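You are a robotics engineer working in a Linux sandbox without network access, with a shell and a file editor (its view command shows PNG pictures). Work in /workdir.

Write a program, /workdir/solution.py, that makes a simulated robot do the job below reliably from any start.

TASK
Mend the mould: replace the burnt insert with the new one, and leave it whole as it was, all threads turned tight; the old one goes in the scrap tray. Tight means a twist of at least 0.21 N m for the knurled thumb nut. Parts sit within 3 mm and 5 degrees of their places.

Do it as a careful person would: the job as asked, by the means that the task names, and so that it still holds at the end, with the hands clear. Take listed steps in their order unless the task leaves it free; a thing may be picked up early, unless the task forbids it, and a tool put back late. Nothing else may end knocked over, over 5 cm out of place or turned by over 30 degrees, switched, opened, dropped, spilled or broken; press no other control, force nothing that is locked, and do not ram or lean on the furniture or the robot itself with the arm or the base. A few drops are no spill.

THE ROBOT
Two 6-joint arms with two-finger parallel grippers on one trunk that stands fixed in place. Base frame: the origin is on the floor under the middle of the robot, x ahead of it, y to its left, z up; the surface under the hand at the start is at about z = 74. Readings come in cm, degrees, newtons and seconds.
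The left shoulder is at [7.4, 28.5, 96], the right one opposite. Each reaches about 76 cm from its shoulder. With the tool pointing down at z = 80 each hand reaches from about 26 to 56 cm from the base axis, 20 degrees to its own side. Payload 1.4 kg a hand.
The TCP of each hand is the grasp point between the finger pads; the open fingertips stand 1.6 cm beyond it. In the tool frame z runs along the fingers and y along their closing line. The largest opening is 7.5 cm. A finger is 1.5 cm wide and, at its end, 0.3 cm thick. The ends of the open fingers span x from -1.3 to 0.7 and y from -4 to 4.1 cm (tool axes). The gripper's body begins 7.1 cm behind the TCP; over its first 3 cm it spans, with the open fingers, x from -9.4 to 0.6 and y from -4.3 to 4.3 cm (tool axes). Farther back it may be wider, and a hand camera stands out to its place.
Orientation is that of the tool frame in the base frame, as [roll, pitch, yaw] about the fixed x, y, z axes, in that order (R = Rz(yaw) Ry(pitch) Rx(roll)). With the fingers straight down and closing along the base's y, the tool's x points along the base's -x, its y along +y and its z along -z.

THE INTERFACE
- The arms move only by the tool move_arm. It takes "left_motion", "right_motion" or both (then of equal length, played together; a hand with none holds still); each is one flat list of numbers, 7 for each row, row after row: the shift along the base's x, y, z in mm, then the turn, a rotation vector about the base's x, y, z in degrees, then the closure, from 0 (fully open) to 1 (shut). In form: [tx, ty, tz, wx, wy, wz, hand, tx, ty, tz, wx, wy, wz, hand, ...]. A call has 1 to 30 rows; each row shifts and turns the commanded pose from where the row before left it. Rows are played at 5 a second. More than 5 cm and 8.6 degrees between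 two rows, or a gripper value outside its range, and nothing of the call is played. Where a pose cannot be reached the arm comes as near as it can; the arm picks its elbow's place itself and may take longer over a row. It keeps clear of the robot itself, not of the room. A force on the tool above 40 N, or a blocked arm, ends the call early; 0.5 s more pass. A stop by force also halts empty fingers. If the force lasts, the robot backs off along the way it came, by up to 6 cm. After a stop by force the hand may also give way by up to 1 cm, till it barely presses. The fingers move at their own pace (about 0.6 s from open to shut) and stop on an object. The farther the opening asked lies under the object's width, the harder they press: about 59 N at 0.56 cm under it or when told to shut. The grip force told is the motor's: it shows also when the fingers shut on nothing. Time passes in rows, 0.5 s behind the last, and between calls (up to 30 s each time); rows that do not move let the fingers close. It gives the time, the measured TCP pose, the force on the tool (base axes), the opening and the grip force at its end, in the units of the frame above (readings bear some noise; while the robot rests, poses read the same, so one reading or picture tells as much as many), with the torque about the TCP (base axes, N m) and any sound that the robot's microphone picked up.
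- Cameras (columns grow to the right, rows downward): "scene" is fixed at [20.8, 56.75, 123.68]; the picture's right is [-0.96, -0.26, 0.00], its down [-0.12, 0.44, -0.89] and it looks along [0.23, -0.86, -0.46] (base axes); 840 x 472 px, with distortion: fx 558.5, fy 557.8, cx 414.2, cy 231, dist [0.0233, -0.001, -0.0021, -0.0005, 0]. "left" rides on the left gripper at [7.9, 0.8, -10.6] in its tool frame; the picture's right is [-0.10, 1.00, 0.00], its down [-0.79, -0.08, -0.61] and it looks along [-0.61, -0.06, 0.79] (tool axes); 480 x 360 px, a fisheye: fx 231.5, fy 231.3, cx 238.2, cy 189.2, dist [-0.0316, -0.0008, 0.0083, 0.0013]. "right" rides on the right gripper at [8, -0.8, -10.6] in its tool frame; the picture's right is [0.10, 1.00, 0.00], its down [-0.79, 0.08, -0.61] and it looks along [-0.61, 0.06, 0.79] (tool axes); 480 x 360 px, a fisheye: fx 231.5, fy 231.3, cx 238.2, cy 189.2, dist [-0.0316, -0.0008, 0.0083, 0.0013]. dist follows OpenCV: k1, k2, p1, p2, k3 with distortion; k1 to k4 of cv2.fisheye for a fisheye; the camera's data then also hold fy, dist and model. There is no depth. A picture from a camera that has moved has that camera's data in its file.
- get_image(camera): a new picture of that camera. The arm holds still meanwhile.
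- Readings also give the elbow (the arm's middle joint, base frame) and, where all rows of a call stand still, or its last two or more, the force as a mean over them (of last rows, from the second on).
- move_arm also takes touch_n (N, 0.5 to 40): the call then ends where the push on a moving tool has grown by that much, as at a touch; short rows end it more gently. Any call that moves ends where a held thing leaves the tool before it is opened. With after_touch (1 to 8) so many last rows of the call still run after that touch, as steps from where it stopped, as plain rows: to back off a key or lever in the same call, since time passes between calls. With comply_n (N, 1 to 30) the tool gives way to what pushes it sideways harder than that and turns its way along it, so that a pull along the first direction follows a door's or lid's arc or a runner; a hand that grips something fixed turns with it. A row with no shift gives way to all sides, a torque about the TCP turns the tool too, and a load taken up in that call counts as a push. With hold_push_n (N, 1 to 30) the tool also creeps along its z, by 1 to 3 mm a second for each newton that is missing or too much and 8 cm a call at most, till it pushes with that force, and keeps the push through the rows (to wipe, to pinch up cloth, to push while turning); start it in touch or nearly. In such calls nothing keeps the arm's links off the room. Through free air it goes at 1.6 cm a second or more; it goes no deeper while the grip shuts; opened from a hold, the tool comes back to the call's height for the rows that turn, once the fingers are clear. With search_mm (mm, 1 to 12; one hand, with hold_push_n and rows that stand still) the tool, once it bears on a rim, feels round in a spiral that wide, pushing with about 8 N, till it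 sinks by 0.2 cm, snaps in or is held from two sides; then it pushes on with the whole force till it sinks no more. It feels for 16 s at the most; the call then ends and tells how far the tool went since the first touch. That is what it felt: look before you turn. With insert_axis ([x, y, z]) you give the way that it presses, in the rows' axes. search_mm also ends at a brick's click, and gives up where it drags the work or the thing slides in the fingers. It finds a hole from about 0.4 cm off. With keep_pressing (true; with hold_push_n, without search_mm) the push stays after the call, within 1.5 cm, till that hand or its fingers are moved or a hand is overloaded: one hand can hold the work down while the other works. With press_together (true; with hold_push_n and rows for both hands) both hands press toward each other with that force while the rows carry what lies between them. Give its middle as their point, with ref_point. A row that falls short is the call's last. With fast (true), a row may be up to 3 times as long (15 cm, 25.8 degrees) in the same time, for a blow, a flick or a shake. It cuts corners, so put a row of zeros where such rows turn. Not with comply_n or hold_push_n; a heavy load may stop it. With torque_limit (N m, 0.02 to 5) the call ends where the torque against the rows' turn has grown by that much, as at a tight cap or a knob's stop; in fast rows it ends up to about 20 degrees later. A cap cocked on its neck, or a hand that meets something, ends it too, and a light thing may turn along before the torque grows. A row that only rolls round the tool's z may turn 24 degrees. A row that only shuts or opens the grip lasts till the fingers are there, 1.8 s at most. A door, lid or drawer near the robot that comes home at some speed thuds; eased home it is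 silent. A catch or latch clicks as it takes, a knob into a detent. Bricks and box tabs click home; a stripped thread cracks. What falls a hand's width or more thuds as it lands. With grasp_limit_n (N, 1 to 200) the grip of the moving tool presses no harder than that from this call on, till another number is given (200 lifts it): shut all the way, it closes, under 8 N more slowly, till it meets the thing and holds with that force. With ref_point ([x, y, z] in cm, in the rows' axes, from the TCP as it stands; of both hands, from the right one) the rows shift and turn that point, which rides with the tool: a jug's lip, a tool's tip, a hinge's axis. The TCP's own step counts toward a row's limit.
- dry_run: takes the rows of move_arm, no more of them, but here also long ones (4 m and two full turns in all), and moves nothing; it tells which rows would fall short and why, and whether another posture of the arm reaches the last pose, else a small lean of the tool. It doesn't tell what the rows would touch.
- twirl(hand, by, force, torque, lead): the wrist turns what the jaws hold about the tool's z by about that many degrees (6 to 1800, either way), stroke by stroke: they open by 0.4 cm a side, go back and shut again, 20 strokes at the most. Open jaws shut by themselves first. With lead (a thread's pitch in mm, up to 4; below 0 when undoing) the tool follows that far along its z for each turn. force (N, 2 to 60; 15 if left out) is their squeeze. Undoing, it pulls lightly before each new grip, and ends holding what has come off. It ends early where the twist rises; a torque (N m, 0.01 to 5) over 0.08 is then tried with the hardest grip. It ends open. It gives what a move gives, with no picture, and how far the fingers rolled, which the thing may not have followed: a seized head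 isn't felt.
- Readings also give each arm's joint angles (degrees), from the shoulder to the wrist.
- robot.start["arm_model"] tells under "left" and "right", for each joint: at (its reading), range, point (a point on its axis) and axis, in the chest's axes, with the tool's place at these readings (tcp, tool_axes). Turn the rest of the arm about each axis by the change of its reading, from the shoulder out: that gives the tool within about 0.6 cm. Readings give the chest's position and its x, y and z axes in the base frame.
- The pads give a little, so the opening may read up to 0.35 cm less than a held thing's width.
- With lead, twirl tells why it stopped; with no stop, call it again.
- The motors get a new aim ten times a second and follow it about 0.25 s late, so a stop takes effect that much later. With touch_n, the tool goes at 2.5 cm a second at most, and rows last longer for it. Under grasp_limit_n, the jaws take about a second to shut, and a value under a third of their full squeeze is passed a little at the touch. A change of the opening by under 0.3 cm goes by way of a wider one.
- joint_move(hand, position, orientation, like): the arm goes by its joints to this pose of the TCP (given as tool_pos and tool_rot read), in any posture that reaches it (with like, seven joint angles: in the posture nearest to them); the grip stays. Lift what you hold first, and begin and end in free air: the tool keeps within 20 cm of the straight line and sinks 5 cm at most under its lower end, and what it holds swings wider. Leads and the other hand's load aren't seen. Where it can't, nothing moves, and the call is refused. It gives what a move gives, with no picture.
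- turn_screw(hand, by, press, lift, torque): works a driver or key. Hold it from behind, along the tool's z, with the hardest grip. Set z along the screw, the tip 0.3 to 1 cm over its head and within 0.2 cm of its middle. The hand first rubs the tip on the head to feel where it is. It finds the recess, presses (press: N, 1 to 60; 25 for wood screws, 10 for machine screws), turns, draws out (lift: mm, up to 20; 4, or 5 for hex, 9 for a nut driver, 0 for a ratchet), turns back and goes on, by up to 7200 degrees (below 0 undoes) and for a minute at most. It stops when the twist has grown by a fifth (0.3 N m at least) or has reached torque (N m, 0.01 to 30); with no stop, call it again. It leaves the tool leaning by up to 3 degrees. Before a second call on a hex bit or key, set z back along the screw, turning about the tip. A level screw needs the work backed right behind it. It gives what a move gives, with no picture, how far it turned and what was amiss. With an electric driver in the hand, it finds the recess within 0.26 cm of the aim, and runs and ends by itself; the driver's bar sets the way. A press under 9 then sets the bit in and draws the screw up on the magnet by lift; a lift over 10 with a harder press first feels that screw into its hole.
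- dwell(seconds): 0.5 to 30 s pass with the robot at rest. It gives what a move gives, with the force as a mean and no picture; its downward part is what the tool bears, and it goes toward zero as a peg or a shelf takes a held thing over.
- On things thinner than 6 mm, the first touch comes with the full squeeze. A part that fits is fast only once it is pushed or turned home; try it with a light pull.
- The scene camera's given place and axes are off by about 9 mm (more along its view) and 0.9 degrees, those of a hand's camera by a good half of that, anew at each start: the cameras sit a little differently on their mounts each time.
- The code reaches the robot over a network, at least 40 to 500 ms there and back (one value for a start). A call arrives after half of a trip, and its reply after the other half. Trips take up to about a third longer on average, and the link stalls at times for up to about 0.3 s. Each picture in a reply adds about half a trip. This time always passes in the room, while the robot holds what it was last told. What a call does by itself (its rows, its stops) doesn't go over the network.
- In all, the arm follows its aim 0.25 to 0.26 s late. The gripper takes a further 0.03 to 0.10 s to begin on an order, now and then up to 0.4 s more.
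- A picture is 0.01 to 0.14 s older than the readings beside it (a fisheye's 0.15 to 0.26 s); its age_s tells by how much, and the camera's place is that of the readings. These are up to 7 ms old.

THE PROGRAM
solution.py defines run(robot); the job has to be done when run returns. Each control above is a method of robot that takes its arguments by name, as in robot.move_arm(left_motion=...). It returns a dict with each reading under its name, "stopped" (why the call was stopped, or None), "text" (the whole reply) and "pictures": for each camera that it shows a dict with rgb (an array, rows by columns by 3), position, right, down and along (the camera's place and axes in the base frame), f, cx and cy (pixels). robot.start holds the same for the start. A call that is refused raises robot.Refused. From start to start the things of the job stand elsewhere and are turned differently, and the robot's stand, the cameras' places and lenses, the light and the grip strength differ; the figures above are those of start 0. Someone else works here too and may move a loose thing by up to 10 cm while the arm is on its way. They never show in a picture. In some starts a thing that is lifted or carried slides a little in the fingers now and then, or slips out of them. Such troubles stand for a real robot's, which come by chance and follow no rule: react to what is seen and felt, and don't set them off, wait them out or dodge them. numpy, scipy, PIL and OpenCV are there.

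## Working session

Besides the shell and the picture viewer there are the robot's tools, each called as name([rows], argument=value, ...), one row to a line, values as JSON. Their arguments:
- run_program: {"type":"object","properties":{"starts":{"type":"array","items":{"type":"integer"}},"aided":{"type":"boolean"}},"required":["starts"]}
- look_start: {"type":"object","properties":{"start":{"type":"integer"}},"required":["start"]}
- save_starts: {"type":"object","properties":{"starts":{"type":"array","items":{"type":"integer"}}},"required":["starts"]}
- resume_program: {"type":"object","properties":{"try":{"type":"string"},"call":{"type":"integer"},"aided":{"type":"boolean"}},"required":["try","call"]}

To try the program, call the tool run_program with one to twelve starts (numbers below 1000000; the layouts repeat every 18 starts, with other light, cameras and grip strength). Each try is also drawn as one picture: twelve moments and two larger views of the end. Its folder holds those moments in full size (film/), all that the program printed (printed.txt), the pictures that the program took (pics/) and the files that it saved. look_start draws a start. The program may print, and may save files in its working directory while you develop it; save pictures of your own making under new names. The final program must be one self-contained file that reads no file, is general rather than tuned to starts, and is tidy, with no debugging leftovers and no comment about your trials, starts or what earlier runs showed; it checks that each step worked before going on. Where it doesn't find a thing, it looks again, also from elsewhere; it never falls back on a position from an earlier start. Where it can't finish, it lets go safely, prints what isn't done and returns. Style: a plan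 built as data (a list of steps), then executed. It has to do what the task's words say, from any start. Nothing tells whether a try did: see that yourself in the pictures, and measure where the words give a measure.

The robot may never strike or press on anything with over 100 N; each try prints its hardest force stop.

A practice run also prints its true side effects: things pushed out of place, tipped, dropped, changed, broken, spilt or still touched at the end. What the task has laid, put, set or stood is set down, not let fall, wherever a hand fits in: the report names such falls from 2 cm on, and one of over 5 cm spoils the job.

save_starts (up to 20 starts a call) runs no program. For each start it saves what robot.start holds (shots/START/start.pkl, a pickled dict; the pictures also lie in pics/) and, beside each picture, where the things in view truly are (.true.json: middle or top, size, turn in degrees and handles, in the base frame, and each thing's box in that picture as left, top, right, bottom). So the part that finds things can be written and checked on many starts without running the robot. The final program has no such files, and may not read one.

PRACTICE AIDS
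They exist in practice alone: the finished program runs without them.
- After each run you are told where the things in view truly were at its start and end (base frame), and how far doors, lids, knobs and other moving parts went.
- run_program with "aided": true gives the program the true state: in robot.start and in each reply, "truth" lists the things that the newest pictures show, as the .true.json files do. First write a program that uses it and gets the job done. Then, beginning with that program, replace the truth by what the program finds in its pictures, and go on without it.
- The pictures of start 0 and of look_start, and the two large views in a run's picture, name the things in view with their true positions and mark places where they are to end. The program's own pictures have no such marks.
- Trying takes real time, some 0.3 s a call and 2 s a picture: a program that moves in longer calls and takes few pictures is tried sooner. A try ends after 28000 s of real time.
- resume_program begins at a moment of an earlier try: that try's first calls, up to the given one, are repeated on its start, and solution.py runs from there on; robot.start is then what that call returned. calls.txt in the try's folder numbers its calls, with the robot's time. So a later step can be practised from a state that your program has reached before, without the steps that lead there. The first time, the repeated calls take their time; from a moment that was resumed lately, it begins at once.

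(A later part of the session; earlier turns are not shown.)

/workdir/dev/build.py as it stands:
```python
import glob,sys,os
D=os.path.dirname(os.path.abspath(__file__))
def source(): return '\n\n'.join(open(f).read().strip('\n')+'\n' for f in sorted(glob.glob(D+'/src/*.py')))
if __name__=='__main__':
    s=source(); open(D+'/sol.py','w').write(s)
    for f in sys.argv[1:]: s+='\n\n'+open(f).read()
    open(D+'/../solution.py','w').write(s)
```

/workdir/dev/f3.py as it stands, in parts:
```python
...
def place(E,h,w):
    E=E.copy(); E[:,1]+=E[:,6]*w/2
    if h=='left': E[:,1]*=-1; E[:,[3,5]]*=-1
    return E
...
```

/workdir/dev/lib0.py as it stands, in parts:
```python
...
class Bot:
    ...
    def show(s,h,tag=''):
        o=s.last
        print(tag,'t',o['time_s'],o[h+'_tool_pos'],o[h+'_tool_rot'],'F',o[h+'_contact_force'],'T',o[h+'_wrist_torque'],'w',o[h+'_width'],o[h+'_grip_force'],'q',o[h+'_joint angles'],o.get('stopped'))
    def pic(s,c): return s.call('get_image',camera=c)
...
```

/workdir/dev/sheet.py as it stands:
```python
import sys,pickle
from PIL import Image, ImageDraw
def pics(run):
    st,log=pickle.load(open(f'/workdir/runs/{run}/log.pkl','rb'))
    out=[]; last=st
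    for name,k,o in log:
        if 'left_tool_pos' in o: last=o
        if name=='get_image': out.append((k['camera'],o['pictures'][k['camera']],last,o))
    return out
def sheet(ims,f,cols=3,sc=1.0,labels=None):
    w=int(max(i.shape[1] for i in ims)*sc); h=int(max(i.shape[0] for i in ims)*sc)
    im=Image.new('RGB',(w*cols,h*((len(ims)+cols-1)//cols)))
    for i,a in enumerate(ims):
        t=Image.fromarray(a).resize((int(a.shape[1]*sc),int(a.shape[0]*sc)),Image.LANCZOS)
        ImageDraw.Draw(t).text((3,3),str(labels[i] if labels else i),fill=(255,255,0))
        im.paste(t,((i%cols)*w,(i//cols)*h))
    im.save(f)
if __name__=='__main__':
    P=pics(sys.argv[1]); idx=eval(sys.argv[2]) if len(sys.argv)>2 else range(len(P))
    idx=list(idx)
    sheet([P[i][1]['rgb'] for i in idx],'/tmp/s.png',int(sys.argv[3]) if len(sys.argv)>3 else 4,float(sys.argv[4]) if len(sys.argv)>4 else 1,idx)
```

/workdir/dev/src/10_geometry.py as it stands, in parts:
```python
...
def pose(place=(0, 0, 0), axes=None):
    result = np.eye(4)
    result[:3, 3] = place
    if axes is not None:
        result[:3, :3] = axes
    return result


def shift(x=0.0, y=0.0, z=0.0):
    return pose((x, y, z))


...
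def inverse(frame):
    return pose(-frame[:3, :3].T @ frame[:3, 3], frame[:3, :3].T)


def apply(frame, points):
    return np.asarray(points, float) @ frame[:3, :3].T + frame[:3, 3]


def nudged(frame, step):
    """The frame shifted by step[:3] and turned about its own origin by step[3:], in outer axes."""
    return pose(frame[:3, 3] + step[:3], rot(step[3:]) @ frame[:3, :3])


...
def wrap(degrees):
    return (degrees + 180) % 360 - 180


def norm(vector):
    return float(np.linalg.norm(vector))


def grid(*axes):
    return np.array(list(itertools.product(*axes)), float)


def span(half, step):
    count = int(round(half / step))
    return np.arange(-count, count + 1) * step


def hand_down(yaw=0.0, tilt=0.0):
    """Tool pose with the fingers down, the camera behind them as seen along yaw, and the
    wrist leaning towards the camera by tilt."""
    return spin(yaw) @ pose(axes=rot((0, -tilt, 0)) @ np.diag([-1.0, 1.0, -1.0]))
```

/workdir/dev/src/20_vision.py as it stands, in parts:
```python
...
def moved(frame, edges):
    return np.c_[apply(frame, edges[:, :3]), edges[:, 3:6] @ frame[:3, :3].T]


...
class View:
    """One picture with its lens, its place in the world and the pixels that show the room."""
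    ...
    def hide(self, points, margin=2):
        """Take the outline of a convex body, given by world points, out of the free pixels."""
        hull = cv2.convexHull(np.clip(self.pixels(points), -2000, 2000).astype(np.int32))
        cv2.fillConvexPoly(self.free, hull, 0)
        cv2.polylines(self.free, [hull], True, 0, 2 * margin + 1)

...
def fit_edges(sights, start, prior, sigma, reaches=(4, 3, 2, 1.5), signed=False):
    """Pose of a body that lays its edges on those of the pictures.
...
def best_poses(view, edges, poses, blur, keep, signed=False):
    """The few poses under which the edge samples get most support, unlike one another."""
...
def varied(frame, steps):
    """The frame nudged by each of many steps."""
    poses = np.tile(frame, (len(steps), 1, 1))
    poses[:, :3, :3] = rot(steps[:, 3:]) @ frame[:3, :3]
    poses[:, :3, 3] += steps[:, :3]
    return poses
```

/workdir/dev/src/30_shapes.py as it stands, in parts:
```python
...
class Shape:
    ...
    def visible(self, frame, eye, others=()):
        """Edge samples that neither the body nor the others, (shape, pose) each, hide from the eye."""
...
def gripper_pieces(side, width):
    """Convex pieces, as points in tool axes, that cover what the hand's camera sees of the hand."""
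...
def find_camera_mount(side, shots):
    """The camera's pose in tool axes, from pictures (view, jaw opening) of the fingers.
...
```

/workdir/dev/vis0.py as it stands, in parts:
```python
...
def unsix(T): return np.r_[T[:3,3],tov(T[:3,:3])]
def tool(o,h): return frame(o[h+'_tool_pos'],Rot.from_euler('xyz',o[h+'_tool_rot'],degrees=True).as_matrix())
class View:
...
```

```bash
cd /workdir/dev
cat > src/40_arm.py <<'EOF'
# ---------------------------------------------------------------- the arms


class Trouble(Exception):
    """A step did not work out."""


class Link:
    """The robot and its latest readings."""

    def __init__(self, robot):
        self.robot, self.reply = robot, robot.start

    def call(self, control, **arguments):
        try:
            reply = getattr(self.robot, control)(**arguments)
        except self.robot.Refused as refusal:
            raise Trouble(f"{control} was refused: {refusal}") from refusal
        if "left_tool_pos" in reply:
            self.reply = reply
        return reply

    def view(self, camera):
        return View(self.call("get_image", camera=camera)["pictures"][camera])


class Chain:
    """An arm's kinematics as its motors tell them."""

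    def __init__(self, start, side):
        model = start["arm_model"][side]
        chest = pose(start["chest position"], np.array(start["chest axes"]).T)
        self.used = [i for i, axis in enumerate(model["axis"]) if norm(axis) > 0.5]
        self.zero = np.array(model["at"])[self.used]
        self.low, self.high = np.array(model["range"])[self.used].T
        self.points = apply(chest, np.array(model["point"])[self.used])
        self.axes = np.array([chest[:3, :3] @ model["axis"][i] / norm(model["axis"][i]) for i in self.used])
        self.tool = chest @ pose(model["tcp"], Rotation.from_matrix(np.array(model["tool_axes"]).T).as_matrix())

    def forward(self, joints):
        """The tool's pose, and its change per degree of each joint."""
        turned, offset, axes, points = np.eye(3), np.zeros(3), [], []
        for axis, point, turn in zip(self.axes, self.points, rot(self.axes * (joints - self.zero)[:, None])):
            axes.append(turned @ axis)
            points.append(turned @ point + offset)
            offset, turned = offset + turned @ (point - turn @ point), turned @ turn
        tool = pose(offset, turned) @ self.tool
        return tool, np.c_[np.cross(axes, tool[:3, 3] - points) * RAD, axes].T

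    def bearing(self, place):
        """The direction from the shoulder to a place."""
        return np.degrees(np.arctan2(place[1] - self.points[0, 1], place[0] - self.points[0, 0]))

    def solve(self, goal, seed=None):
        """Joint angles for a tool pose, with the elbow up, or None."""
        if seed is None:
            bearing = self.bearing(goal[:3, 3])
            roll = wrap(np.degrees(np.arctan2(-goal[0, 1], goal[1, 1])) - bearing)
            if abs(roll) > 135:
                return None
            seed = [bearing * self.axes[0, 2], 40, 75, 55, 90, -roll * self.axes[0, 2]]
        joints, weight = np.clip(seed, self.low, self.high), np.array([1, 1, 1, 0.3, 0.3, 0.3])
        for _ in range(20):
            tool, slopes = self.forward(joints)
            miss, slopes = gap(tool, goal) * weight, slopes * weight[:, None]
            if np.abs(miss).max() < 0.01:
                return joints
            step = np.linalg.solve(slopes.T @ slopes + 1e-4 * np.eye(6), slopes.T @ miss)
            joints = np.clip(joints + step * min(1, 25 / np.abs(step).max()), self.low, self.high)
        return None

    def slack(self, joints):
        """Degrees left to the nearest joint limit or, at half weight, to the stretched elbow."""
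        if joints is None:
            return -99.0
        return float(min((joints - self.low).min(), (self.high - joints).min(), (joints[2] - 18) / 2))


class Misreading:
    """How far the tool truly lies from its reading, learnt over the postures from sightings."""

    SMOOTH = np.diag([0.15] * 3 + [0.25] * 3) ** 2
    PLAY = np.diag([0.08, 0.14, 0.05, 0.15, 0.15, 0.2]) ** 2

    def __init__(self, chain):
        self.chain, self.seen, self.weights, self.latest = chain, [], None, None
        self.tilting = np.linalg.inv(chain.forward(np.array([0, 35, 80, 60, 90, 0]))[1])[:, 3:]

    def features(self, joints):
        tool, slopes = self.chain.forward(joints)
        in_tool = np.kron(np.diag([0.1, 0.3]), tool[:3, :3])
        return np.c_[slopes * 0.7, slopes @ self.tilting * 2.0, np.diag([0.8] * 3 + [1.5] * 3), in_tool]

    def kernel(self, joints, features):
        return np.hstack([features @ other.T + self.SMOOTH * np.exp(-(norm(joints - at) / 40) ** 2)
                          for at, other, _, _ in self.seen])

    def learn(self, joints, error, spread):
        self.seen = [entry for entry in self.seen if norm(entry[0] - joints) > 5][-40:]
        self.seen.append((joints, self.features(joints), error, spread + self.PLAY))
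        matrix = np.vstack([self.kernel(at, features) for at, features, _, _ in self.seen])
        for i, entry in enumerate(self.seen):
            matrix[6 * i:6 * i + 6, 6 * i:6 * i + 6] += entry[3]
        self.weights = np.linalg.solve(matrix, np.concatenate([entry[2] for entry in self.seen]))
        self.latest = None
        self.latest = joints, error - self.at(joints)

    def at(self, joints):
        if not self.seen:
            return np.zeros(6)
        error = self.kernel(joints, self.features(joints)) @ self.weights
        if self.latest:
            error = error + self.latest[1] * np.exp(-(norm(joints - self.latest[0]) / 25) ** 2)
        return error


class Arm:
    """One arm, moved in true poses."""

    def __init__(self, link, side):
        self.link, self.side = link, side
        self.outward = 1 if side == "left" else -1
        self.chain = Chain(link.robot.start, side)
        self.misreading = Misreading(self.chain)
        self.mount = inverse(self.reading) @ View(link.robot.start["pictures"][side]).eye
        self.aim = self.reading
        self.closure = float(np.clip(1 - self.width / 7.5, 0, 1))

    def read(self, name):
        return np.array(self.link.reply[f"{self.side}_{name}"], float)

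    @property
    def reading(self):
        return pose(self.read("tool_pos"), Rotation.from_euler("xyz", self.read("tool_rot"), degrees=True).as_matrix())

    @property
    def joints(self):
        return self.read("joint angles")[self.chain.used]

    @property
    def width(self):
        return float(self.read("width"))

    @property
    def tool(self):
        return nudged(self.reading, self.misreading.at(self.joints))

    def plan(self, goal, seed=None):
        """The reading and the joint angles (or None) at which the tool truly has the pose goal."""
        joints = self.chain.solve(goal, seed)
        if joints is None:
            return nudged(goal, -self.misreading.at(self.joints)), None
        reading = nudged(goal, -self.misreading.at(joints))
        return reading, self.chain.solve(reading, joints)

    def slack(self, goal):
        return self.chain.slack(self.plan(goal)[1])

    def view(self):
        """A picture from the hand's camera, placed in the world, with the gripper masked out."""
        view, tool = self.link.view(self.side), self.tool
        view.eye = tool @ self.mount
        for piece in gripper_pieces(self.side, self.width):
            view.hide(apply(tool, piece), 1)
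        return view

    def calibrate(self):
        """Find the camera's place on the hand from the outline of the fingers."""
        shots = []
        for width in (7.5, 3.0):
            self.open(width)
            view = self.link.view(self.side)
            view.eye = inverse(self.reading) @ view.eye
            shots.append((view, self.width))
        fit = find_camera_mount(self.side, shots)
        if fit.share > 0.7:
            self.mount = fit.pose
        return fit.share > 0.7

    def play(self, aims, **options):
        """Command the readings in aims, one row each. Gives why it stopped early, or None."""
        for first in range(0, len(aims), 30):
            rows = []
            for aim in aims[first:first + 30]:
                step = gap(self.aim, aim)
                rows += [*(step[:3] * 10), *step[3:], self.closure]
                self.aim = aim
            reply = self.link.call("move_arm", **{f"{self.side}_motion": [float(x) for x in rows]}, **options)
            if reply["stopped"] or "hold_push_n" in options or "comply_n" in options:
                self.aim = self.reading
            if reply["stopped"]:
                return reply["stopped"]
        return None

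    def glide(self, step, pace=1.5, **options):
        """Shift and turn the command by step, at pace cm a row at the most."""
        step = np.r_[step, np.zeros(6)][:6]
        count = int(np.ceil(max(norm(step[:3]) / pace, norm(step[3:]) / min(7.5, 5 * pace), 1)))
        return self.play([nudged(self.aim, step * (i + 1) / count) for i in range(count)], **options)

    def go(self, goal, pace=1.5, **options):
        """Move straight to a true pose."""
        reading = self.plan(goal, self.joints)[0]
        near = norm(gap(self.reading, reading)[:3]) < 1.0
        return self.glide(gap(self.reading if near else self.aim, reading), pace, **options)

    def settle(self, goal, within=0.05, tries=10):
        """Creep up to a true pose against the joints' friction."""
        reading = self.plan(goal, self.joints)[0]
        for attempt in range(tries):
            miss = gap(self.reading, reading)
            if norm(miss[:2]) < within and abs(miss[2]) < 2 * within and norm(miss[3:]) < 8 * within:
                break
            lead = gap(reading, nudged(self.aim, miss * (0.9 if attempt == 0 else 0.6)))
            lead = np.r_[np.clip(lead[:3], -0.9, 0.9), np.clip(lead[3:], -2, 2)]
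            if self.glide(gap(self.aim, nudged(reading, lead))):
                break

    def open(self, width):
        self.closure = float(np.clip(1 - width / 7.5, 0, 1))
        self.play([self.aim])

    def shut(self, force):
        self.closure = 1.0
        self.play([self.aim], grasp_limit_n=force)
EOF
cat > x_common.py <<'EOF'
import pickle
np.set_printoptions(precision=2,suppress=True,linewidth=200)
LOG=[]
_call=Link.call
def _logged(self,control,**k):
    o=_call(self,control,**k); LOG.append((control,k,o)); return o
Link.call=_logged
def save(robot): pickle.dump((robot.start,LOG),open('log.pkl','wb'))
def truth(o,name): return [t for t in o.get('truth',[]) if t['name']==name]
def show(a,tag=''):
    print(tag,'t',a.link.reply['time_s'],'p',a.tool[:3,3],'r',a.read('tool_rot'),'F',a.read('contact_force'),'T',a.read('wrist_torque'),'w',a.width,a.read('grip_force'),a.link.reply['stopped'])
def extra(o): return [l for l in o['text'].split('\n') if not l.startswith(('left_','right_','chest','time_s','left joints','right joints'))]
def mould_look(a,M,parts,wide=False):
    v=a.view(); T=a.tool
    E=moved(inverse(M),np.vstack([moved(w,sh.visible(w,v.eye[:3,3],[p for p in parts if p[1] is not w])) for sh,w in parts]))
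    cands=[M]
    if wide:
        cands=[v.eye@c@inverse(v.eye)@M for c in varied(np.eye(4),grid([0],[0],[-1,0,1],span(6,.75),span(6,.75),span(4,2)))]
        cands=best_poses(v,E[::2],cands,1.5,3)
    f=max([fit_edges([(v,lambda _:E)],c,M,[2]*3+[5]*3) for c in cands],key=lambda f:f.count)
    true=M@inverse(f.pose)@T
    a.misreading.learn(a.joints,gap(a.reading,true),np.eye(6)*1e-3); v.eye=true@a.mount
    print('  look',round(f.share,2),f.count,gap(T,true))
    return v
EOF
cat > x1.py <<'EOF'
def run(robot):
    L=Link(robot); a=Arm(L,'right'); l=Arm(L,'left')
    bar=truth(robot.start,'clamp bar')[0]['centre']; M=shift(bar[0],bar[1],74)
    parts=[(MOULD,M),(BAR,M@shift(z=BAR_Z))]+[(NUT,M@shift(0,y,NUT_Z)) for y in(-12.8,12.8)]+[(BURNT if i==1 else INSERT,M@p) for i,p in enumerate(POCKETS)]
    l.go(shift(27,32,98)@hand_down(),3)
    a.go(shift(26,-30,92)@hand_down(0,-15),3); print(a.calibrate())
    a.open(4.5)
    a.go(M@shift(-6,-10,15)@hand_down(),3); mould_look(a,M,parts,True)
    N=M@shift(0,-12.8,7.18)
    for dz in (4,2.2,0.4,0.4):
        g=N@shift(z=dz)@hand_down(); a.go(g); a.settle(g); mould_look(a,M,parts); print(gap(a.tool,g))
    for by in (-180,-360,-720,-720,-720,-720):
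        o=L.call('twirl',hand='right',by=by,force=25,lead=-1.25); print(extra(o)); a.aim=a.reading; show(a)
        mould_look(a,M,parts); print([(t['centre'],t['yaw'],t['tilt']) for t in truth(LOG[-1][2],'knurled thumb nut')])
        if o['stopped']: break
    save(robot)
EOF
python3 build.py x_common.py x1.py
```

```text
(no output)
```

run_program(starts=[0], aided=true)

```text
start 0: the program ran to its end; ended at 206 s after 35 calls; force stops 0; side effects: mould bar is still touched; mould nut1 is still touched; picture: runs/004_start0/film.png
truly, at the start (base frame, cm): insert middle [44.4, -9.5, 78.0], turned -90.0 degrees; insert middle [39.8, -40.1, 76.0], turned 35.0 degrees; insert middle [44.4, -24.5, 78.0], turned -90.0 degrees; insert middle [50.6, -9.5, 78.0], turned 90.0 degrees; insert middle [50.6, -17.0, 78.0], turned 90.0 degrees; insert middle [50.6, -24.5, 78.0], turned 90.0 degrees; clamp bar middle [47.5, -17.0, 80.3], turned -90.0 degrees; knurled thumb nut middle [47.5, -4.2, 80.1], turned -90.0 degrees; knurled thumb nut middle [47.5, -29.8, 80.1], turned -90.0 degrees; burnt insert middle [44.4, -17.0, 78.0], turned -90.0 degrees; mould scrap top [39.9, 7.4, 74.4], turned -72.0 degrees; jaw pad middle [25.5, 8.0, 75.7], turned -87.0 degrees; scrap tray middle [39.9, 7.4, 75.5], turned -72.0 degrees
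truly, at the end (base frame, cm): insert middle [44.4, -9.5, 78.0], turned -90.0 degrees; insert middle [39.8, -40.1, 76.0], turned 35.0 degrees; insert middle [44.3, -24.4, 78.0], turned -90.0 degrees; insert middle [50.6, -9.5, 78.0], turned 90.0 degrees; insert middle [50.6, -17.0, 78.0], turned 90.0 degrees; insert middle [50.6, -24.4, 78.0], turned 90.0 degrees; clamp bar middle [47.5, -17.0, 80.3], turned -90.0 degrees; knurled thumb nut middle [47.5, -4.2, 80.1], turned -90.0 degrees; knurled thumb nut middle [47.5, -29.8, 80.2], turned -172.0 degrees; burnt insert middle [44.4, -17.0, 78.0], turned -90.0 degrees; mould scrap top [39.9, 7.4, 74.4], turned -72.0 degrees; leaflet middle [70.6, -13.6, 87.3], turned -94.0 degrees; jaw pad middle [25.5, 8.0, 75.7], turned -87.0 degrees; scrap tray middle [39.9, 7.4, 75.5], turned -72.0 degrees; lock pin middle [34.0, 63.1, 75.6], turned -90.0 degrees; black-tipped post strap middle [45.3, -70.5, 75.9], turned 0.0 degrees
True
  look 0.95 422 [ 0.03 -0.13  0.11 -1.97 -0.14 -0.14]
  look 0.93 466 [ 0.07  0.23 -0.02 -0.08  0.1   0.19]
[-0.07 -0.23 -0.02  0.15 -0.38 -0.35]
  look 0.92 440 [ 0.   -0.02 -0.04  0.07  0.03  0.01]
[-0.01  0.04  0.08 -0.12 -0.31  0.15]
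  look 0.92 398 [ 0.01 -0.07  0.01  0.01 -0.04 -0.03]
[-0.05  0.07  0.08 -0.13 -0.07  0.08]
  look 0.92 397 [-0.04 -0.05 -0.03 -0.01  0.1  -0.1 ]
[ 0.    0.07  0.07  0.07 -0.17 -0.02]
['fingers rolled: -180.0', 'strokes: 3']
 t 74.5 p [ 47.75 -30.1   81.05] r [178.6  -0.2 176.9] F [ 0.7 -0.3  0.6] T [-0.03  0.02  0.  ] w 7.51 0.0 None
  look 0.89 331 [-0.04 -0.1  -0.06  0.16 -0.14 -0.09]
[([47.5, -4.2, 80.1], -90.0, 0), ([47.5, -29.8, 80.2], 88.0, 0)]
['fingers rolled: -102.0', 'strokes: 4']
 t 156.6 p [ 47.73 -30.19  80.25] r [-179.7    1.6  -64.8] F [-0.7  0.4  0.3] T [-0.01  0.01 -0.06] w 7.51 0.0 None
  look 0.77 134 [-0.07  0.08  0.13  0.26 -0.19  0.3 ]
[([47.5, -4.2, 80.1], -90.0, 0), ([47.5, -29.8, 80.2], -172.0, 0)]
['fingers rolled: 0.0', 'strokes: 0', 'stopped: the grip shut on nothing']
 t 205.6 p [ 47.83 -30.06  80.69] r [178.2  -0.7 166.4] F [ 0.7 -0.8  2.2] T [0.   0.02 0.  ] w 2.79 22.2 the grip shut on nothing
  look 0.83 288 [ 0.03  0.07 -0.03  0.3   0.12  0.18]
[([47.5, -4.2, 80.1], -90.0, 0), ([47.5, -29.8, 80.2], -172.0, 0)]
```

```bash
cd /workdir/dev; tail -12 ../runs/004_start0/calls.txt; python3 sheet.py 004_start0 "range(4,10)" 3 1.2
```

```text
24 22.2 s move_arm
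25 23.0 s move_arm
26 23.8 s move_arm
27 24.5 s move_arm
28 25.3 s move_arm
29 25.4 s get_image
30 74.5 s twirl
31 74.6 s get_image
32 156.6 s twirl
33 156.7 s get_image
34 205.6 s twirl
35 205.7 s get_image
```

View /tmp/s.png

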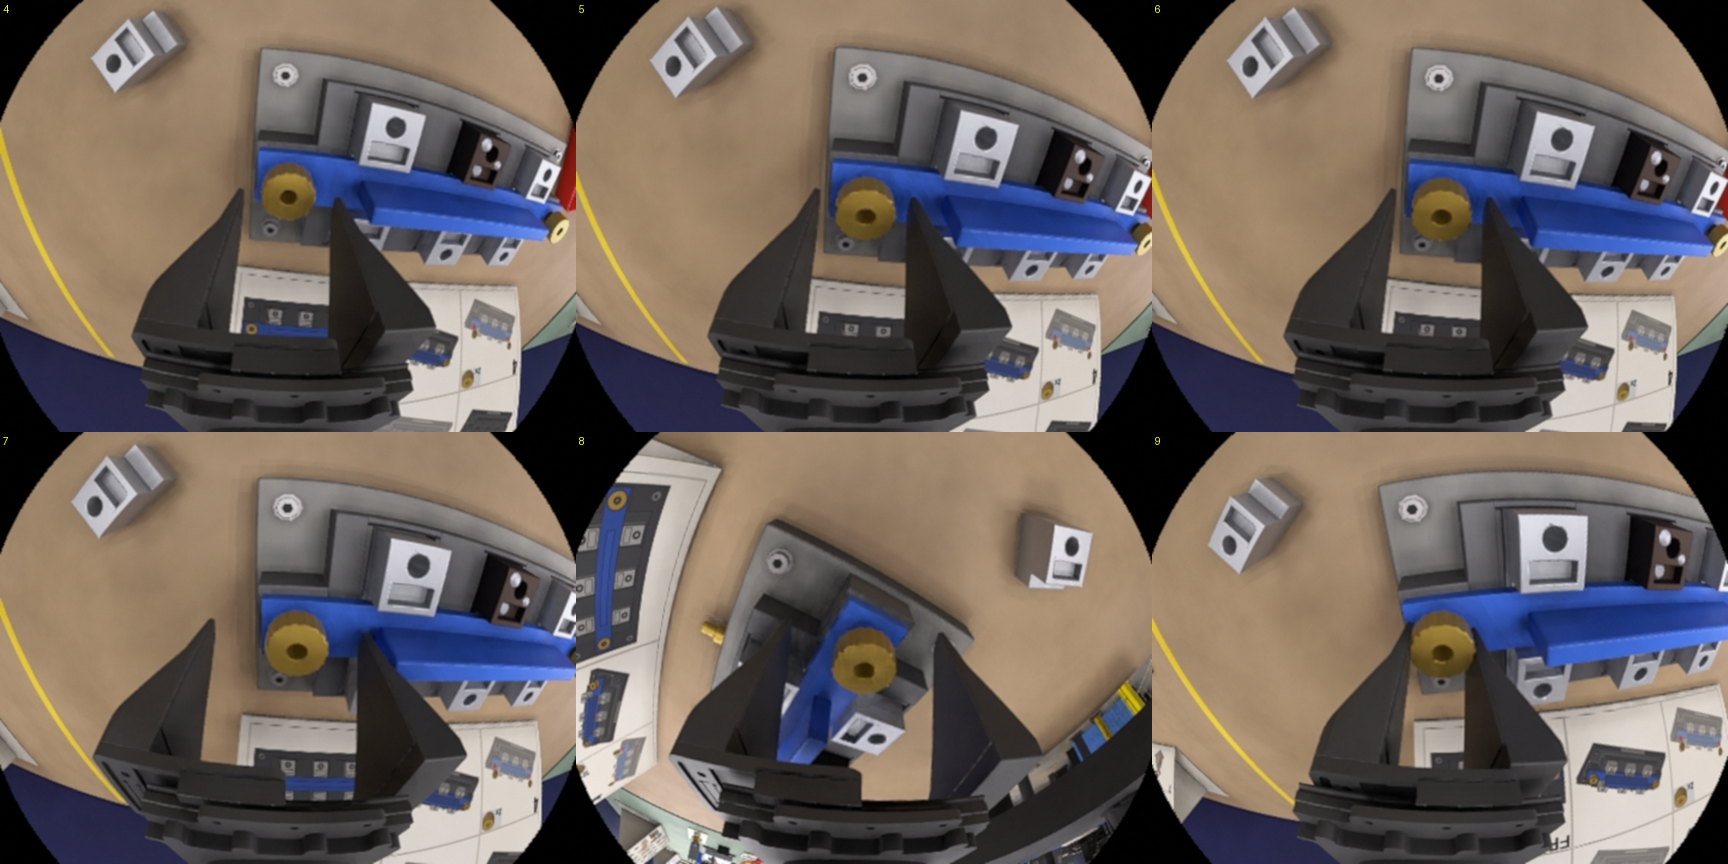

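```bash
cd /workdir/runs; for d in 002_start0 003_start* 004_start0; do echo $d $(stat -c '%y' $d/solution.py | cut -c12-19) $(stat -c '%y' $d/log.pkl | cut -c12-19) $(stat -c '%y' $d/film.png | cut -c12-19); done; stat -c '%y' ../solution.py
```

```text
002_start0 18:26:01 18:27:09 00:00:00
003_start0 18:32:26 18:35:34 00:00:00
003_start1 18:33:16 18:36:54 00:00:00
003_start11 18:33:58 18:37:23 00:00:00
003_start13 18:32:29 18:35:52 00:00:00
003_start2 18:34:02 18:36:57 00:00:00
003_start3 18:32:29 18:36:16 00:00:00
003_start6 18:33:17 18:36:17 00:00:00
003_start7 18:33:11 18:36:23 00:00:00
003_start8 18:32:27 18:35:48 00:00:00
003_start9 18:33:15 18:36:45 00:00:00
004_start0 18:44:11 18:48:47 00:00:00
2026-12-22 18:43:30.337949431 +0000
```

```bash
cd /workdir/dev
cat > x2.py <<'EOF'
def rows_call(a,items,**k):
    rows=[]
    for aim,w in items:
        step=gap(a.aim,aim); a.closure=float(np.clip(1-w/7.5,0,1)); rows+=[*(step[:3]*10),*step[3:],a.closure]; a.aim=aim
    o=a.link.call('move_arm',**{a.side+'_motion':[float(x) for x in rows]},**k)
    if o['stopped']: a.aim=a.reading
    return o
def nutinfo(o,y): return [(t['centre'],t['yaw'],t['tilt']) for t in truth(o,'knurled thumb nut') if abs(t['centre'][1]-y)<10]
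def run(robot):
    L=Link(robot); a=Arm(L,'right'); l=Arm(L,'left')
    bar=truth(robot.start,'clamp bar')[0]['centre']; M=shift(bar[0],bar[1],74)
    parts=[(MOULD,M),(BAR,M@shift(z=BAR_Z))]+[(NUT,M@shift(0,y,NUT_Z)) for y in(-12.8,12.8)]+[(BURNT if i==1 else INSERT,M@p) for i,p in enumerate(POCKETS)]
    l.go(shift(27,32,98)@hand_down(),3)
    a.go(shift(26,-30,92)@hand_down(0,-15),3); a.calibrate()
    a.open(4.0)
    a.go(M@shift(-6,-10,15)@hand_down(),3); mould_look(a,M,parts,True)
    N=M@shift(0,-12.8,7.18); ny=N[1,3]
    G=lambda yaw,dz:N@shift(z=dz-.65)@hand_down(yaw,12)@shift(.15,0,-.85)
    Y=55
    for yaw,dz in ((Y,3),(0,3),(-Y,3),(-Y,0)):
        g=G(yaw,dz); a.go(g); a.settle(g,.08,3); mould_look(a,M,parts)
    z=0
    try:
      for k in range(30):
        A=[a.plan(G(y,z+(y+Y)/360*.125))[0] for y in np.linspace(-Y,Y,15)]
        o=rows_call(a,[(A[0],3.9),(A[0],2.5)]+[(x,2.5) for x in A[1:]]); z+=2*Y/360*.125
        r0=a.reading; print(k,o['time_s'],'miss',gap(A[-1],r0),'F',a.read('contact_force'),a.read('wrist_torque')[2],a.width,a.read('grip_force'),nutinfo(o,ny),o['stopped'])
        o=rows_call(a,[(shift(z=.6)@A[-1],2.5)]); rise=a.reading[2,3]-r0[2,3]
        print('    rise',round(rise,2),a.read('contact_force'),end=' ')
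        if rise>.42: break
        o=rows_call(a,[(A[-1],2.5),(A[-1],3.9)]+[(x,3.9) for x in A[-3::-2]],fast=True); print(gap(A[0],a.reading),o['stopped'],nutinfo(o,ny))
        if k%4==0: mould_look(a,M,parts)
      a.glide([0,0,2.5],.5); mould_look(a,M,parts); print(nutinfo(LOG[-1][2],ny))
      a.go(G(0,4.5)); mould_look(a,M,parts)
      pickle.dump((a.mount,a.misreading.seen,a.misreading.weights,a.aim),open('state.pkl','wb'))
      L.view('scene')
    finally: save(robot)
EOF
python3 build.py x_common.py x2.py
```

```text
(no output)
```

run_program(starts=[0], aided=true)

```text
start 0: the program ran to its end; ended at 256 s after 129 calls; force stops 0; side effects: none; picture: runs/005_start0/film.png
truly, at the start (base frame, cm): insert middle [44.4, -9.5, 78.0], turned -90.0 degrees; insert middle [39.8, -40.1, 76.0], turned 35.0 degrees; insert middle [44.4, -24.5, 78.0], turned -90.0 degrees; insert middle [50.6, -9.5, 78.0], turned 90.0 degrees; insert middle [50.6, -17.0, 78.0], turned 90.0 degrees; insert middle [50.6, -24.5, 78.0], turned 90.0 degrees; clamp bar middle [47.5, -17.0, 80.3], turned -90.0 degrees; knurled thumb nut middle [47.5, -4.2, 80.1], turned -90.0 degrees; knurled thumb nut middle [47.5, -29.8, 80.1], turned -90.0 degrees; burnt insert middle [44.4, -17.0, 78.0], turned -90.0 degrees; mould scrap top [39.9, 7.4, 74.4], turned -72.0 degrees; jaw pad middle [25.5, 8.0, 75.7], turned -87.0 degrees; scrap tray middle [39.9, 7.4, 75.5], turned -72.0 degrees
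truly, at the end (base frame, cm): insert middle [44.4, -9.5, 78.0], turned -90.0 degrees; insert middle [39.8, -40.1, 76.0], turned 35.0 degrees; insert middle [44.4, -24.5, 78.0], turned -90.0 degrees; insert middle [50.6, -9.5, 78.0], turned 90.0 degrees; insert middle [50.6, -17.0, 78.0], turned 90.0 degrees; insert middle [50.6, -24.5, 78.0], turned 90.0 degrees; clamp bar middle [47.5, -17.0, 80.3], turned -90.0 degrees; knurled thumb nut middle [47.5, -4.2, 80.1], turned -90.0 degrees; knurled thumb nut middle [47.5, -29.8, 80.9], turned -163.0 degrees; burnt insert middle [44.4, -17.0, 78.0], turned -90.0 degrees; mould scrap top [39.9, 7.4, 74.4], turned -72.0 degrees; leaflet middle [70.6, -13.6, 87.3], turned -94.0 degrees; jaw pad middle [25.5, 8.0, 75.7], turned -87.0 degrees; scrap tray middle [39.9, 7.4, 75.5], turned -72.0 degrees; lock pin middle [34.0, 63.1, 75.6], turned -90.0 degrees; black-tipped post strap middle [45.3, -70.5, 75.9], turned 0.0 degrees
[-2.1 -1.  -1.8] [ 0.13 -0.03  0.01  0.43 -0.19 -0.04] None [([47.5, -29.8, 80.9], 58.0, 0)]
  look 0.79 188 [-0.01  0.06 -0.02 -0.21  0.13  0.22]
21 188.5 miss [ 0.07  0.04 -0.02  0.75 -0.   -0.43] F [-0.5  0.6  1.1] 0.0 2.79 28.5 [([47.5, -29.9, 80.9], 165.0, 1)] None
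    rise 0.24 [-0.6  0.7 -1.1] [-0.11 -0.01 -0.22  0.14 -0.12 -0.02] None [([47.5, -29.8, 80.9], 164.0, 0)]
22 195.8 miss [ 0.16  0.    0.05  0.58 -0.24 -0.4 ] F [ 0.5  0.8 -0.5] -0.01 2.78 27.9 [([47.5, -29.9, 81.0], -86.0, 1)] None
    rise 0.27 [-0.8 -0.7 -2.3] [ 0.01 -0.06 -0.09  0.47 -0.25  0.24] None [([47.5, -29.9, 80.9], -101.0, 0)]
23 203.2 miss [ 0.1   0.06 -0.08  0.53  0.02 -2.25] F [-0.3  0.1  1.1] -0.28 2.81 31.4 [([47.5, -29.8, 80.9], -98.0, 0)] None
    rise 0.09 [-0.4  1.1 -0.2] [ 0.13  0.01  0.09  0.61 -0.27  0.26] None [([47.5, -29.9, 80.9], -96.0, 0)]
24 210.8 miss [ 0.06  0.11  0.06  0.48 -0.05 -0.18] F [-2.6  1.7  0.9] 0.01 2.76 27.8 [([47.5, -29.9, 80.9], 12.0, 1)] None
    rise 0.23 [-0.8  0.8 -0.4] [-0.11 -0.06 -0.22  0.3  -0.01  0.18] None [([47.5, -29.8, 80.9], 12.0, 0)]
  look 0.77 185 [ 0.04  0.05 -0.04  0.17 -0.16  0.33]
25 218.6 miss [ 0.03  0.03 -0.11  0.39  0.01 -0.16] F [-1.   1.3  0.2] -0.03 2.81 28.3 [([47.5, -29.9, 80.9], 122.0, 0)] None
    rise 0.22 [-0.9  0.  -0.8] [ 0.01  0.07 -0.09  0.18 -0.13  0.36] None [([47.5, -29.8, 80.9], 123.0, 0)]
26 226.1 miss [ 0.06 -0.06 -0.12  0.32  0.42 -0.49] F [-1.4  0.4  0.6] -0.02 2.8 33.6 [([47.5, -29.9, 80.9], -127.0, 0)] None
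    rise 0.31 [-2.7  0.3 -1.2] [-0.01  0.1  -0.11  0.57  0.01  0.08] None [([47.5, -29.8, 80.9], -126.0, 0)]
27 233.7 miss [ 0.02 -0.01 -0.07  0.67  0.4  -0.54] F [-1.8 -0.1  0.6] 0.01 2.76 27.2 [([47.5, -29.9, 80.9], -19.0, 0)] None
    rise 0.36 [ 0.8  0.3 -1.6] [-0.02 -0.   -0.22  0.54 -0.12 -0.  ] None [([47.5, -29.8, 80.9], -20.0, 0)]
28 241.2 miss [ 0.1   0.02 -0.08  0.78  0.21 -0.46] F [-0.7  0.1  0.3] -0.04 2.81 28.4 [([47.5, -29.9, 80.9], 90.0, 1)] None
    rise 0.29 [-0.2  0.6 -1.1] [ 0.2  -0.08 -0.17  0.26 -0.43  0.02] None [([47.5, -29.8, 80.9], 88.0, 0)]
  look 0.79 189 [-0.03  0.03  0.09  0.11  0.1   0.55]
29 248.7 miss [ 0.2   0.15 -0.14  0.89  0.01 -0.35] F [-1.8  1.4  0.8] -0.03 2.78 28.1 [([47.5, -29.9, 80.9], -163.0, 1)] None
    rise 0.18 [ 0.2  0.4 -1.2] [ 0.07  0.03 -0.11  0.57 -0.1   0.04] None [([47.5, -29.8, 80.9], -163.0, 0)]
  look 0.78 201 [ 0.01 -0.02  0.02 -0.41 -0.03 -1.16]
[([47.5, -29.8, 80.9], -163.0, 0)]
  look 0.89 434 [-0.05 -0.11 -0.04 -0.06 -0.02 -0.61]
```

```bash
cd /workdir/dev; grep -v look ../runs/005_start0/printed.txt | paste - - | head -22 | python3 -c "
import sys,re
for l in sys.stdin:
    l=re.sub(r'\[\(\[47\.\d, -29\.\d, |\)\]|None|miss|\t',' ',l); print(re.sub(' +',' ',l.strip()))
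"; python3 -c "
from sheet import *
P=pics('005_start0'); print(len(P))
sheet([P[i][1]['rgb'][90:250,150:340] for i in (6,9,12,15,16)]+[P[17][1]['rgb'][170:240,355:438].repeat(2,0).repeat(2,1)],'/tmp/s.png',3,3)"
```

```text
0 29.8 [ 0.07 -0.04 0.03 0.8 -0.28 -0.5 ] F [0.2 1.3 0.3] -0.06 2.81 32.8 80.2], 19.0, 0 rise 0.04 [-1. -0.1 -4.7] [-0.03 0.01 0.15 0.16 -0.31 0.19] 80.2], 20.0, 0
1 37.5 [ 0.02 0.12 0.02 0.72 -0.23 -0.29] F [-3.7 0.4 -0.3] -0.1 2.79 24.8 80.2], 129.0, 0 rise 0.04 [-4.1 -0.1 -1.9] [ 0.06 0.08 0.08 0.2 -0.57 0.26] 80.2], 130.0, 0
2 44.9 [0.07 0.14 0.02 0.67 0.05 0.06] F [-3.3 1.9 0.2] -0.06 2.81 28.3 80.3], -120.0, 0 rise 0.09 [-0.6 0.4 -2.7] [ 0.02 -0.01 0.11 0.28 -0.15 0.3 ] 80.3], -119.0, 0
3 52.4 [ 0.12 -0.03 0.16 0.78 -0.15 -0.56] F [2.5 1. 1.7] -0.06 2.8 28.3 80.3], -11.0, 0 rise 0.02 [ 0.8 1.4 -3. ] [-0.2 -0.02 -0.22 0.08 -0.05 0.36] 80.3], -11.0, 0
4 59.9 [ 0.01 -0.02 -0.06 0.67 0.05 -0.64] F [-1.1 0.8 -0.1] -0.07 2.74 29.5 80.3], 99.0, 0 rise 0.07 [ 1.3 0.9 -4.3] [ 0.11 0.11 -0.05 0.28 -0.51 -0.04] 80.3], 99.0, 0
5 67.5 [-0.01 0.01 -0.03 0.72 -0.23 -0.53] F [-0.9 0.5 0.8] -0.09 2.8 28.3 80.4], -151.0, 0 rise 0.01 [-4. 1.2 -2.9] [ 0.12 -0.03 0.15 0.23 -0.61 0.14] 80.4], -151.0, 0
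6 75.1 [ 0.08 0.14 0.12 0.88 -0.34 -0.43] F [-0.6 0.2 0.6] -0.04 2.81 27.4 80.4], -41.0, 0 rise 0.07 [ 1.4 1.7 -4. ] [-0.1 -0.01 -0.06 0.07 -0.36 0.08] 80.4], -41.0, 0
7 82.5 [ 0.04 0.08 0.09 0.58 -0.25 -0.65] F [1.9 0.5 0.8] 0.0 2.79 24.4 80.4], 69.0, 0 rise 0.05 [ 1.7 0.5 -2.5] [ 0.11 0.02 0.13 0.43 -0.36 0.32] 80.4], 69.0, 0
8 90.1 [ 0.14 0.14 0.17 0.83 -0.07 -0.58] F [-0.7 0.6 3.1] -0.02 2.78 28.8 80.5], 180.0, 0 rise 0.04 [ 1.2 0.6 -2.7] [ 0.12 -0.04 0.08 0.29 -0.69 0.26] 80.5], -180.0, 0
9 97.6 [ 0.1 -0.02 0.16 0.71 -0.23 -0.54] F [0.8 0.9 2.4] -0.03 2.8 33.5 80.5], -70.0, 0 rise 0.04 [ 0.8 0.7 -3.2] [ 0.07 0.11 0.14 0.4 -0.5 0.38] 80.5], -70.0, 0
10 105.1 [ 0.03 0. 0.13 0.44 0.08 -0.51] F [-0.8 0.8 1.6] -0.08 2.77 28.2 80.6], 40.0, 0 rise 0.08 [ 0.4 1.5 -4.7] [ 0.09 0.22 0.14 0.13 -0.45 0.44] 80.6], 40.0, 0
11 112.7 [ 0.04 -0.08 0.1 0.8 0.06 -0.76] F [-4.3 1.2 0. ] 0.0 2.8 28.3 80.6], 150.0, 0 rise 0.07 [ 0.6 -0.1 -2.1] [ 0.01 0.11 0.08 0.51 -0.31 0.35] 80.6], 151.0, 0
12 120.1 [-0.02 -0.07 0.06 0.28 0.2 -0.61] F [-2.1 1.9 -0.5] -0.06 2.82 33.6 80.6], -100.0, 0 rise 0.06 [ 1.3 0.4 -4.1] [ 0.12 0.06 0.15 0.37 -0.28 0.34] 80.6], -100.0, 0
13 128.0 [ 0.07 0.08 -0.04 0.53 0.03 -0.45] F [-3.3 1.7 0.9] -0.03 2.77 29.2 80.7], 10.0, 0 rise 0.02 [-3.2 1.8 -1.9] [-0.11 -0.02 -0.07 0.17 -0.31 -0.1 ] 80.7], 10.0, 0
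14 135.3 [ 0.04 -0.03 0.03 0.73 0.13 -0.5 ] F [-0.8 0.6 0.2] -0.04 2.81 28.1 80.7], 120.0, 0 rise 0.04 [ 0.3 0.4 -4.5] [-0.12 0.07 -0.1 0.42 -0.14 0.29] 80.7], 120.0, 0
15 142.7 [-0.04 -0.07 -0.01 0.39 0.01 -0.77] F [-0.4 0.5 1. ] -0.05 2.8 34.0 80.8], -131.0, 0 rise 0.03 [-0.1 0.8 -4.4] [-0.1 -0.03 0.02 0.42 -0.14 0.39] 80.8], -131.0, 0
16 150.3 [-0. 0.04 0.02 0.75 -0.01 -0.72] F [-0.1 0.6 0.4] -0.04 2.77 28.3 80.8], -22.0, 0 rise 0.02 [-0.3 0.2 -4.3] [ 0.01 0.11 0.11 0.23 -0.39 0.31] 80.8], -22.0, 0
17 158.1 [ 0.04 0.11 0.09 0.61 -0.38 -0.54] F [-1.2 0.4 -1. ] -0.05 2.81 28.6 80.8], 88.0, 0 rise 0.08 [ 1.4 0.1 -5.1] [-0.09 -0.06 -0.03 0.21 -0.23 -0.06] 80.8], 88.0, 0
18 165.7 [ 0. -0.03 0.02 0.39 0. -0.59] F [ 0.1 1.1 -0.2] -0.05 2.78 33.1 80.9], -164.0, 0 rise 0.02 [-3.2 0. -2.4] [ 0.18 0.03 0.12 0.41 -0.33 0.28] 80.9], -163.0, 0
19 173.1 [ 0.08 0.07 0.13 0.56 -0.11 -0.39] F [1.6 0.1 0.6] -0.04 2.76 29.0 80.9], -53.0, 1 rise 0.06 [ 1.2 1.5 -0.8] [-0.01 0.05 -0.05 0.54 -0.35 0. ] 80.9], -53.0, 0
20 180.4 [ 0.02 -0.02 -0. 0.34 0.28 -0.35] F [-1.1 0.1 0.7] -0.03 2.8 34.1 80.9], 58.0, 0 rise 0.25 [-2.1 -1. -1.8] [ 0.13 -0.03 0.01 0.43 -0.19 -0.04] 80.9], 58.0, 0
21 188.5 [ 0.07 0.04 -0.02 0.75 -0. -0.43] F [-0.5 0.6 1.1] 0.0 2.79 28.5 80.9], 165.0, 1 rise 0.24 [-0.6 0.7 -1.1] [-0.11 -0.01 -0.22 0.14 -0.12 -0.02] 80.9], 164.0, 0
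18
```

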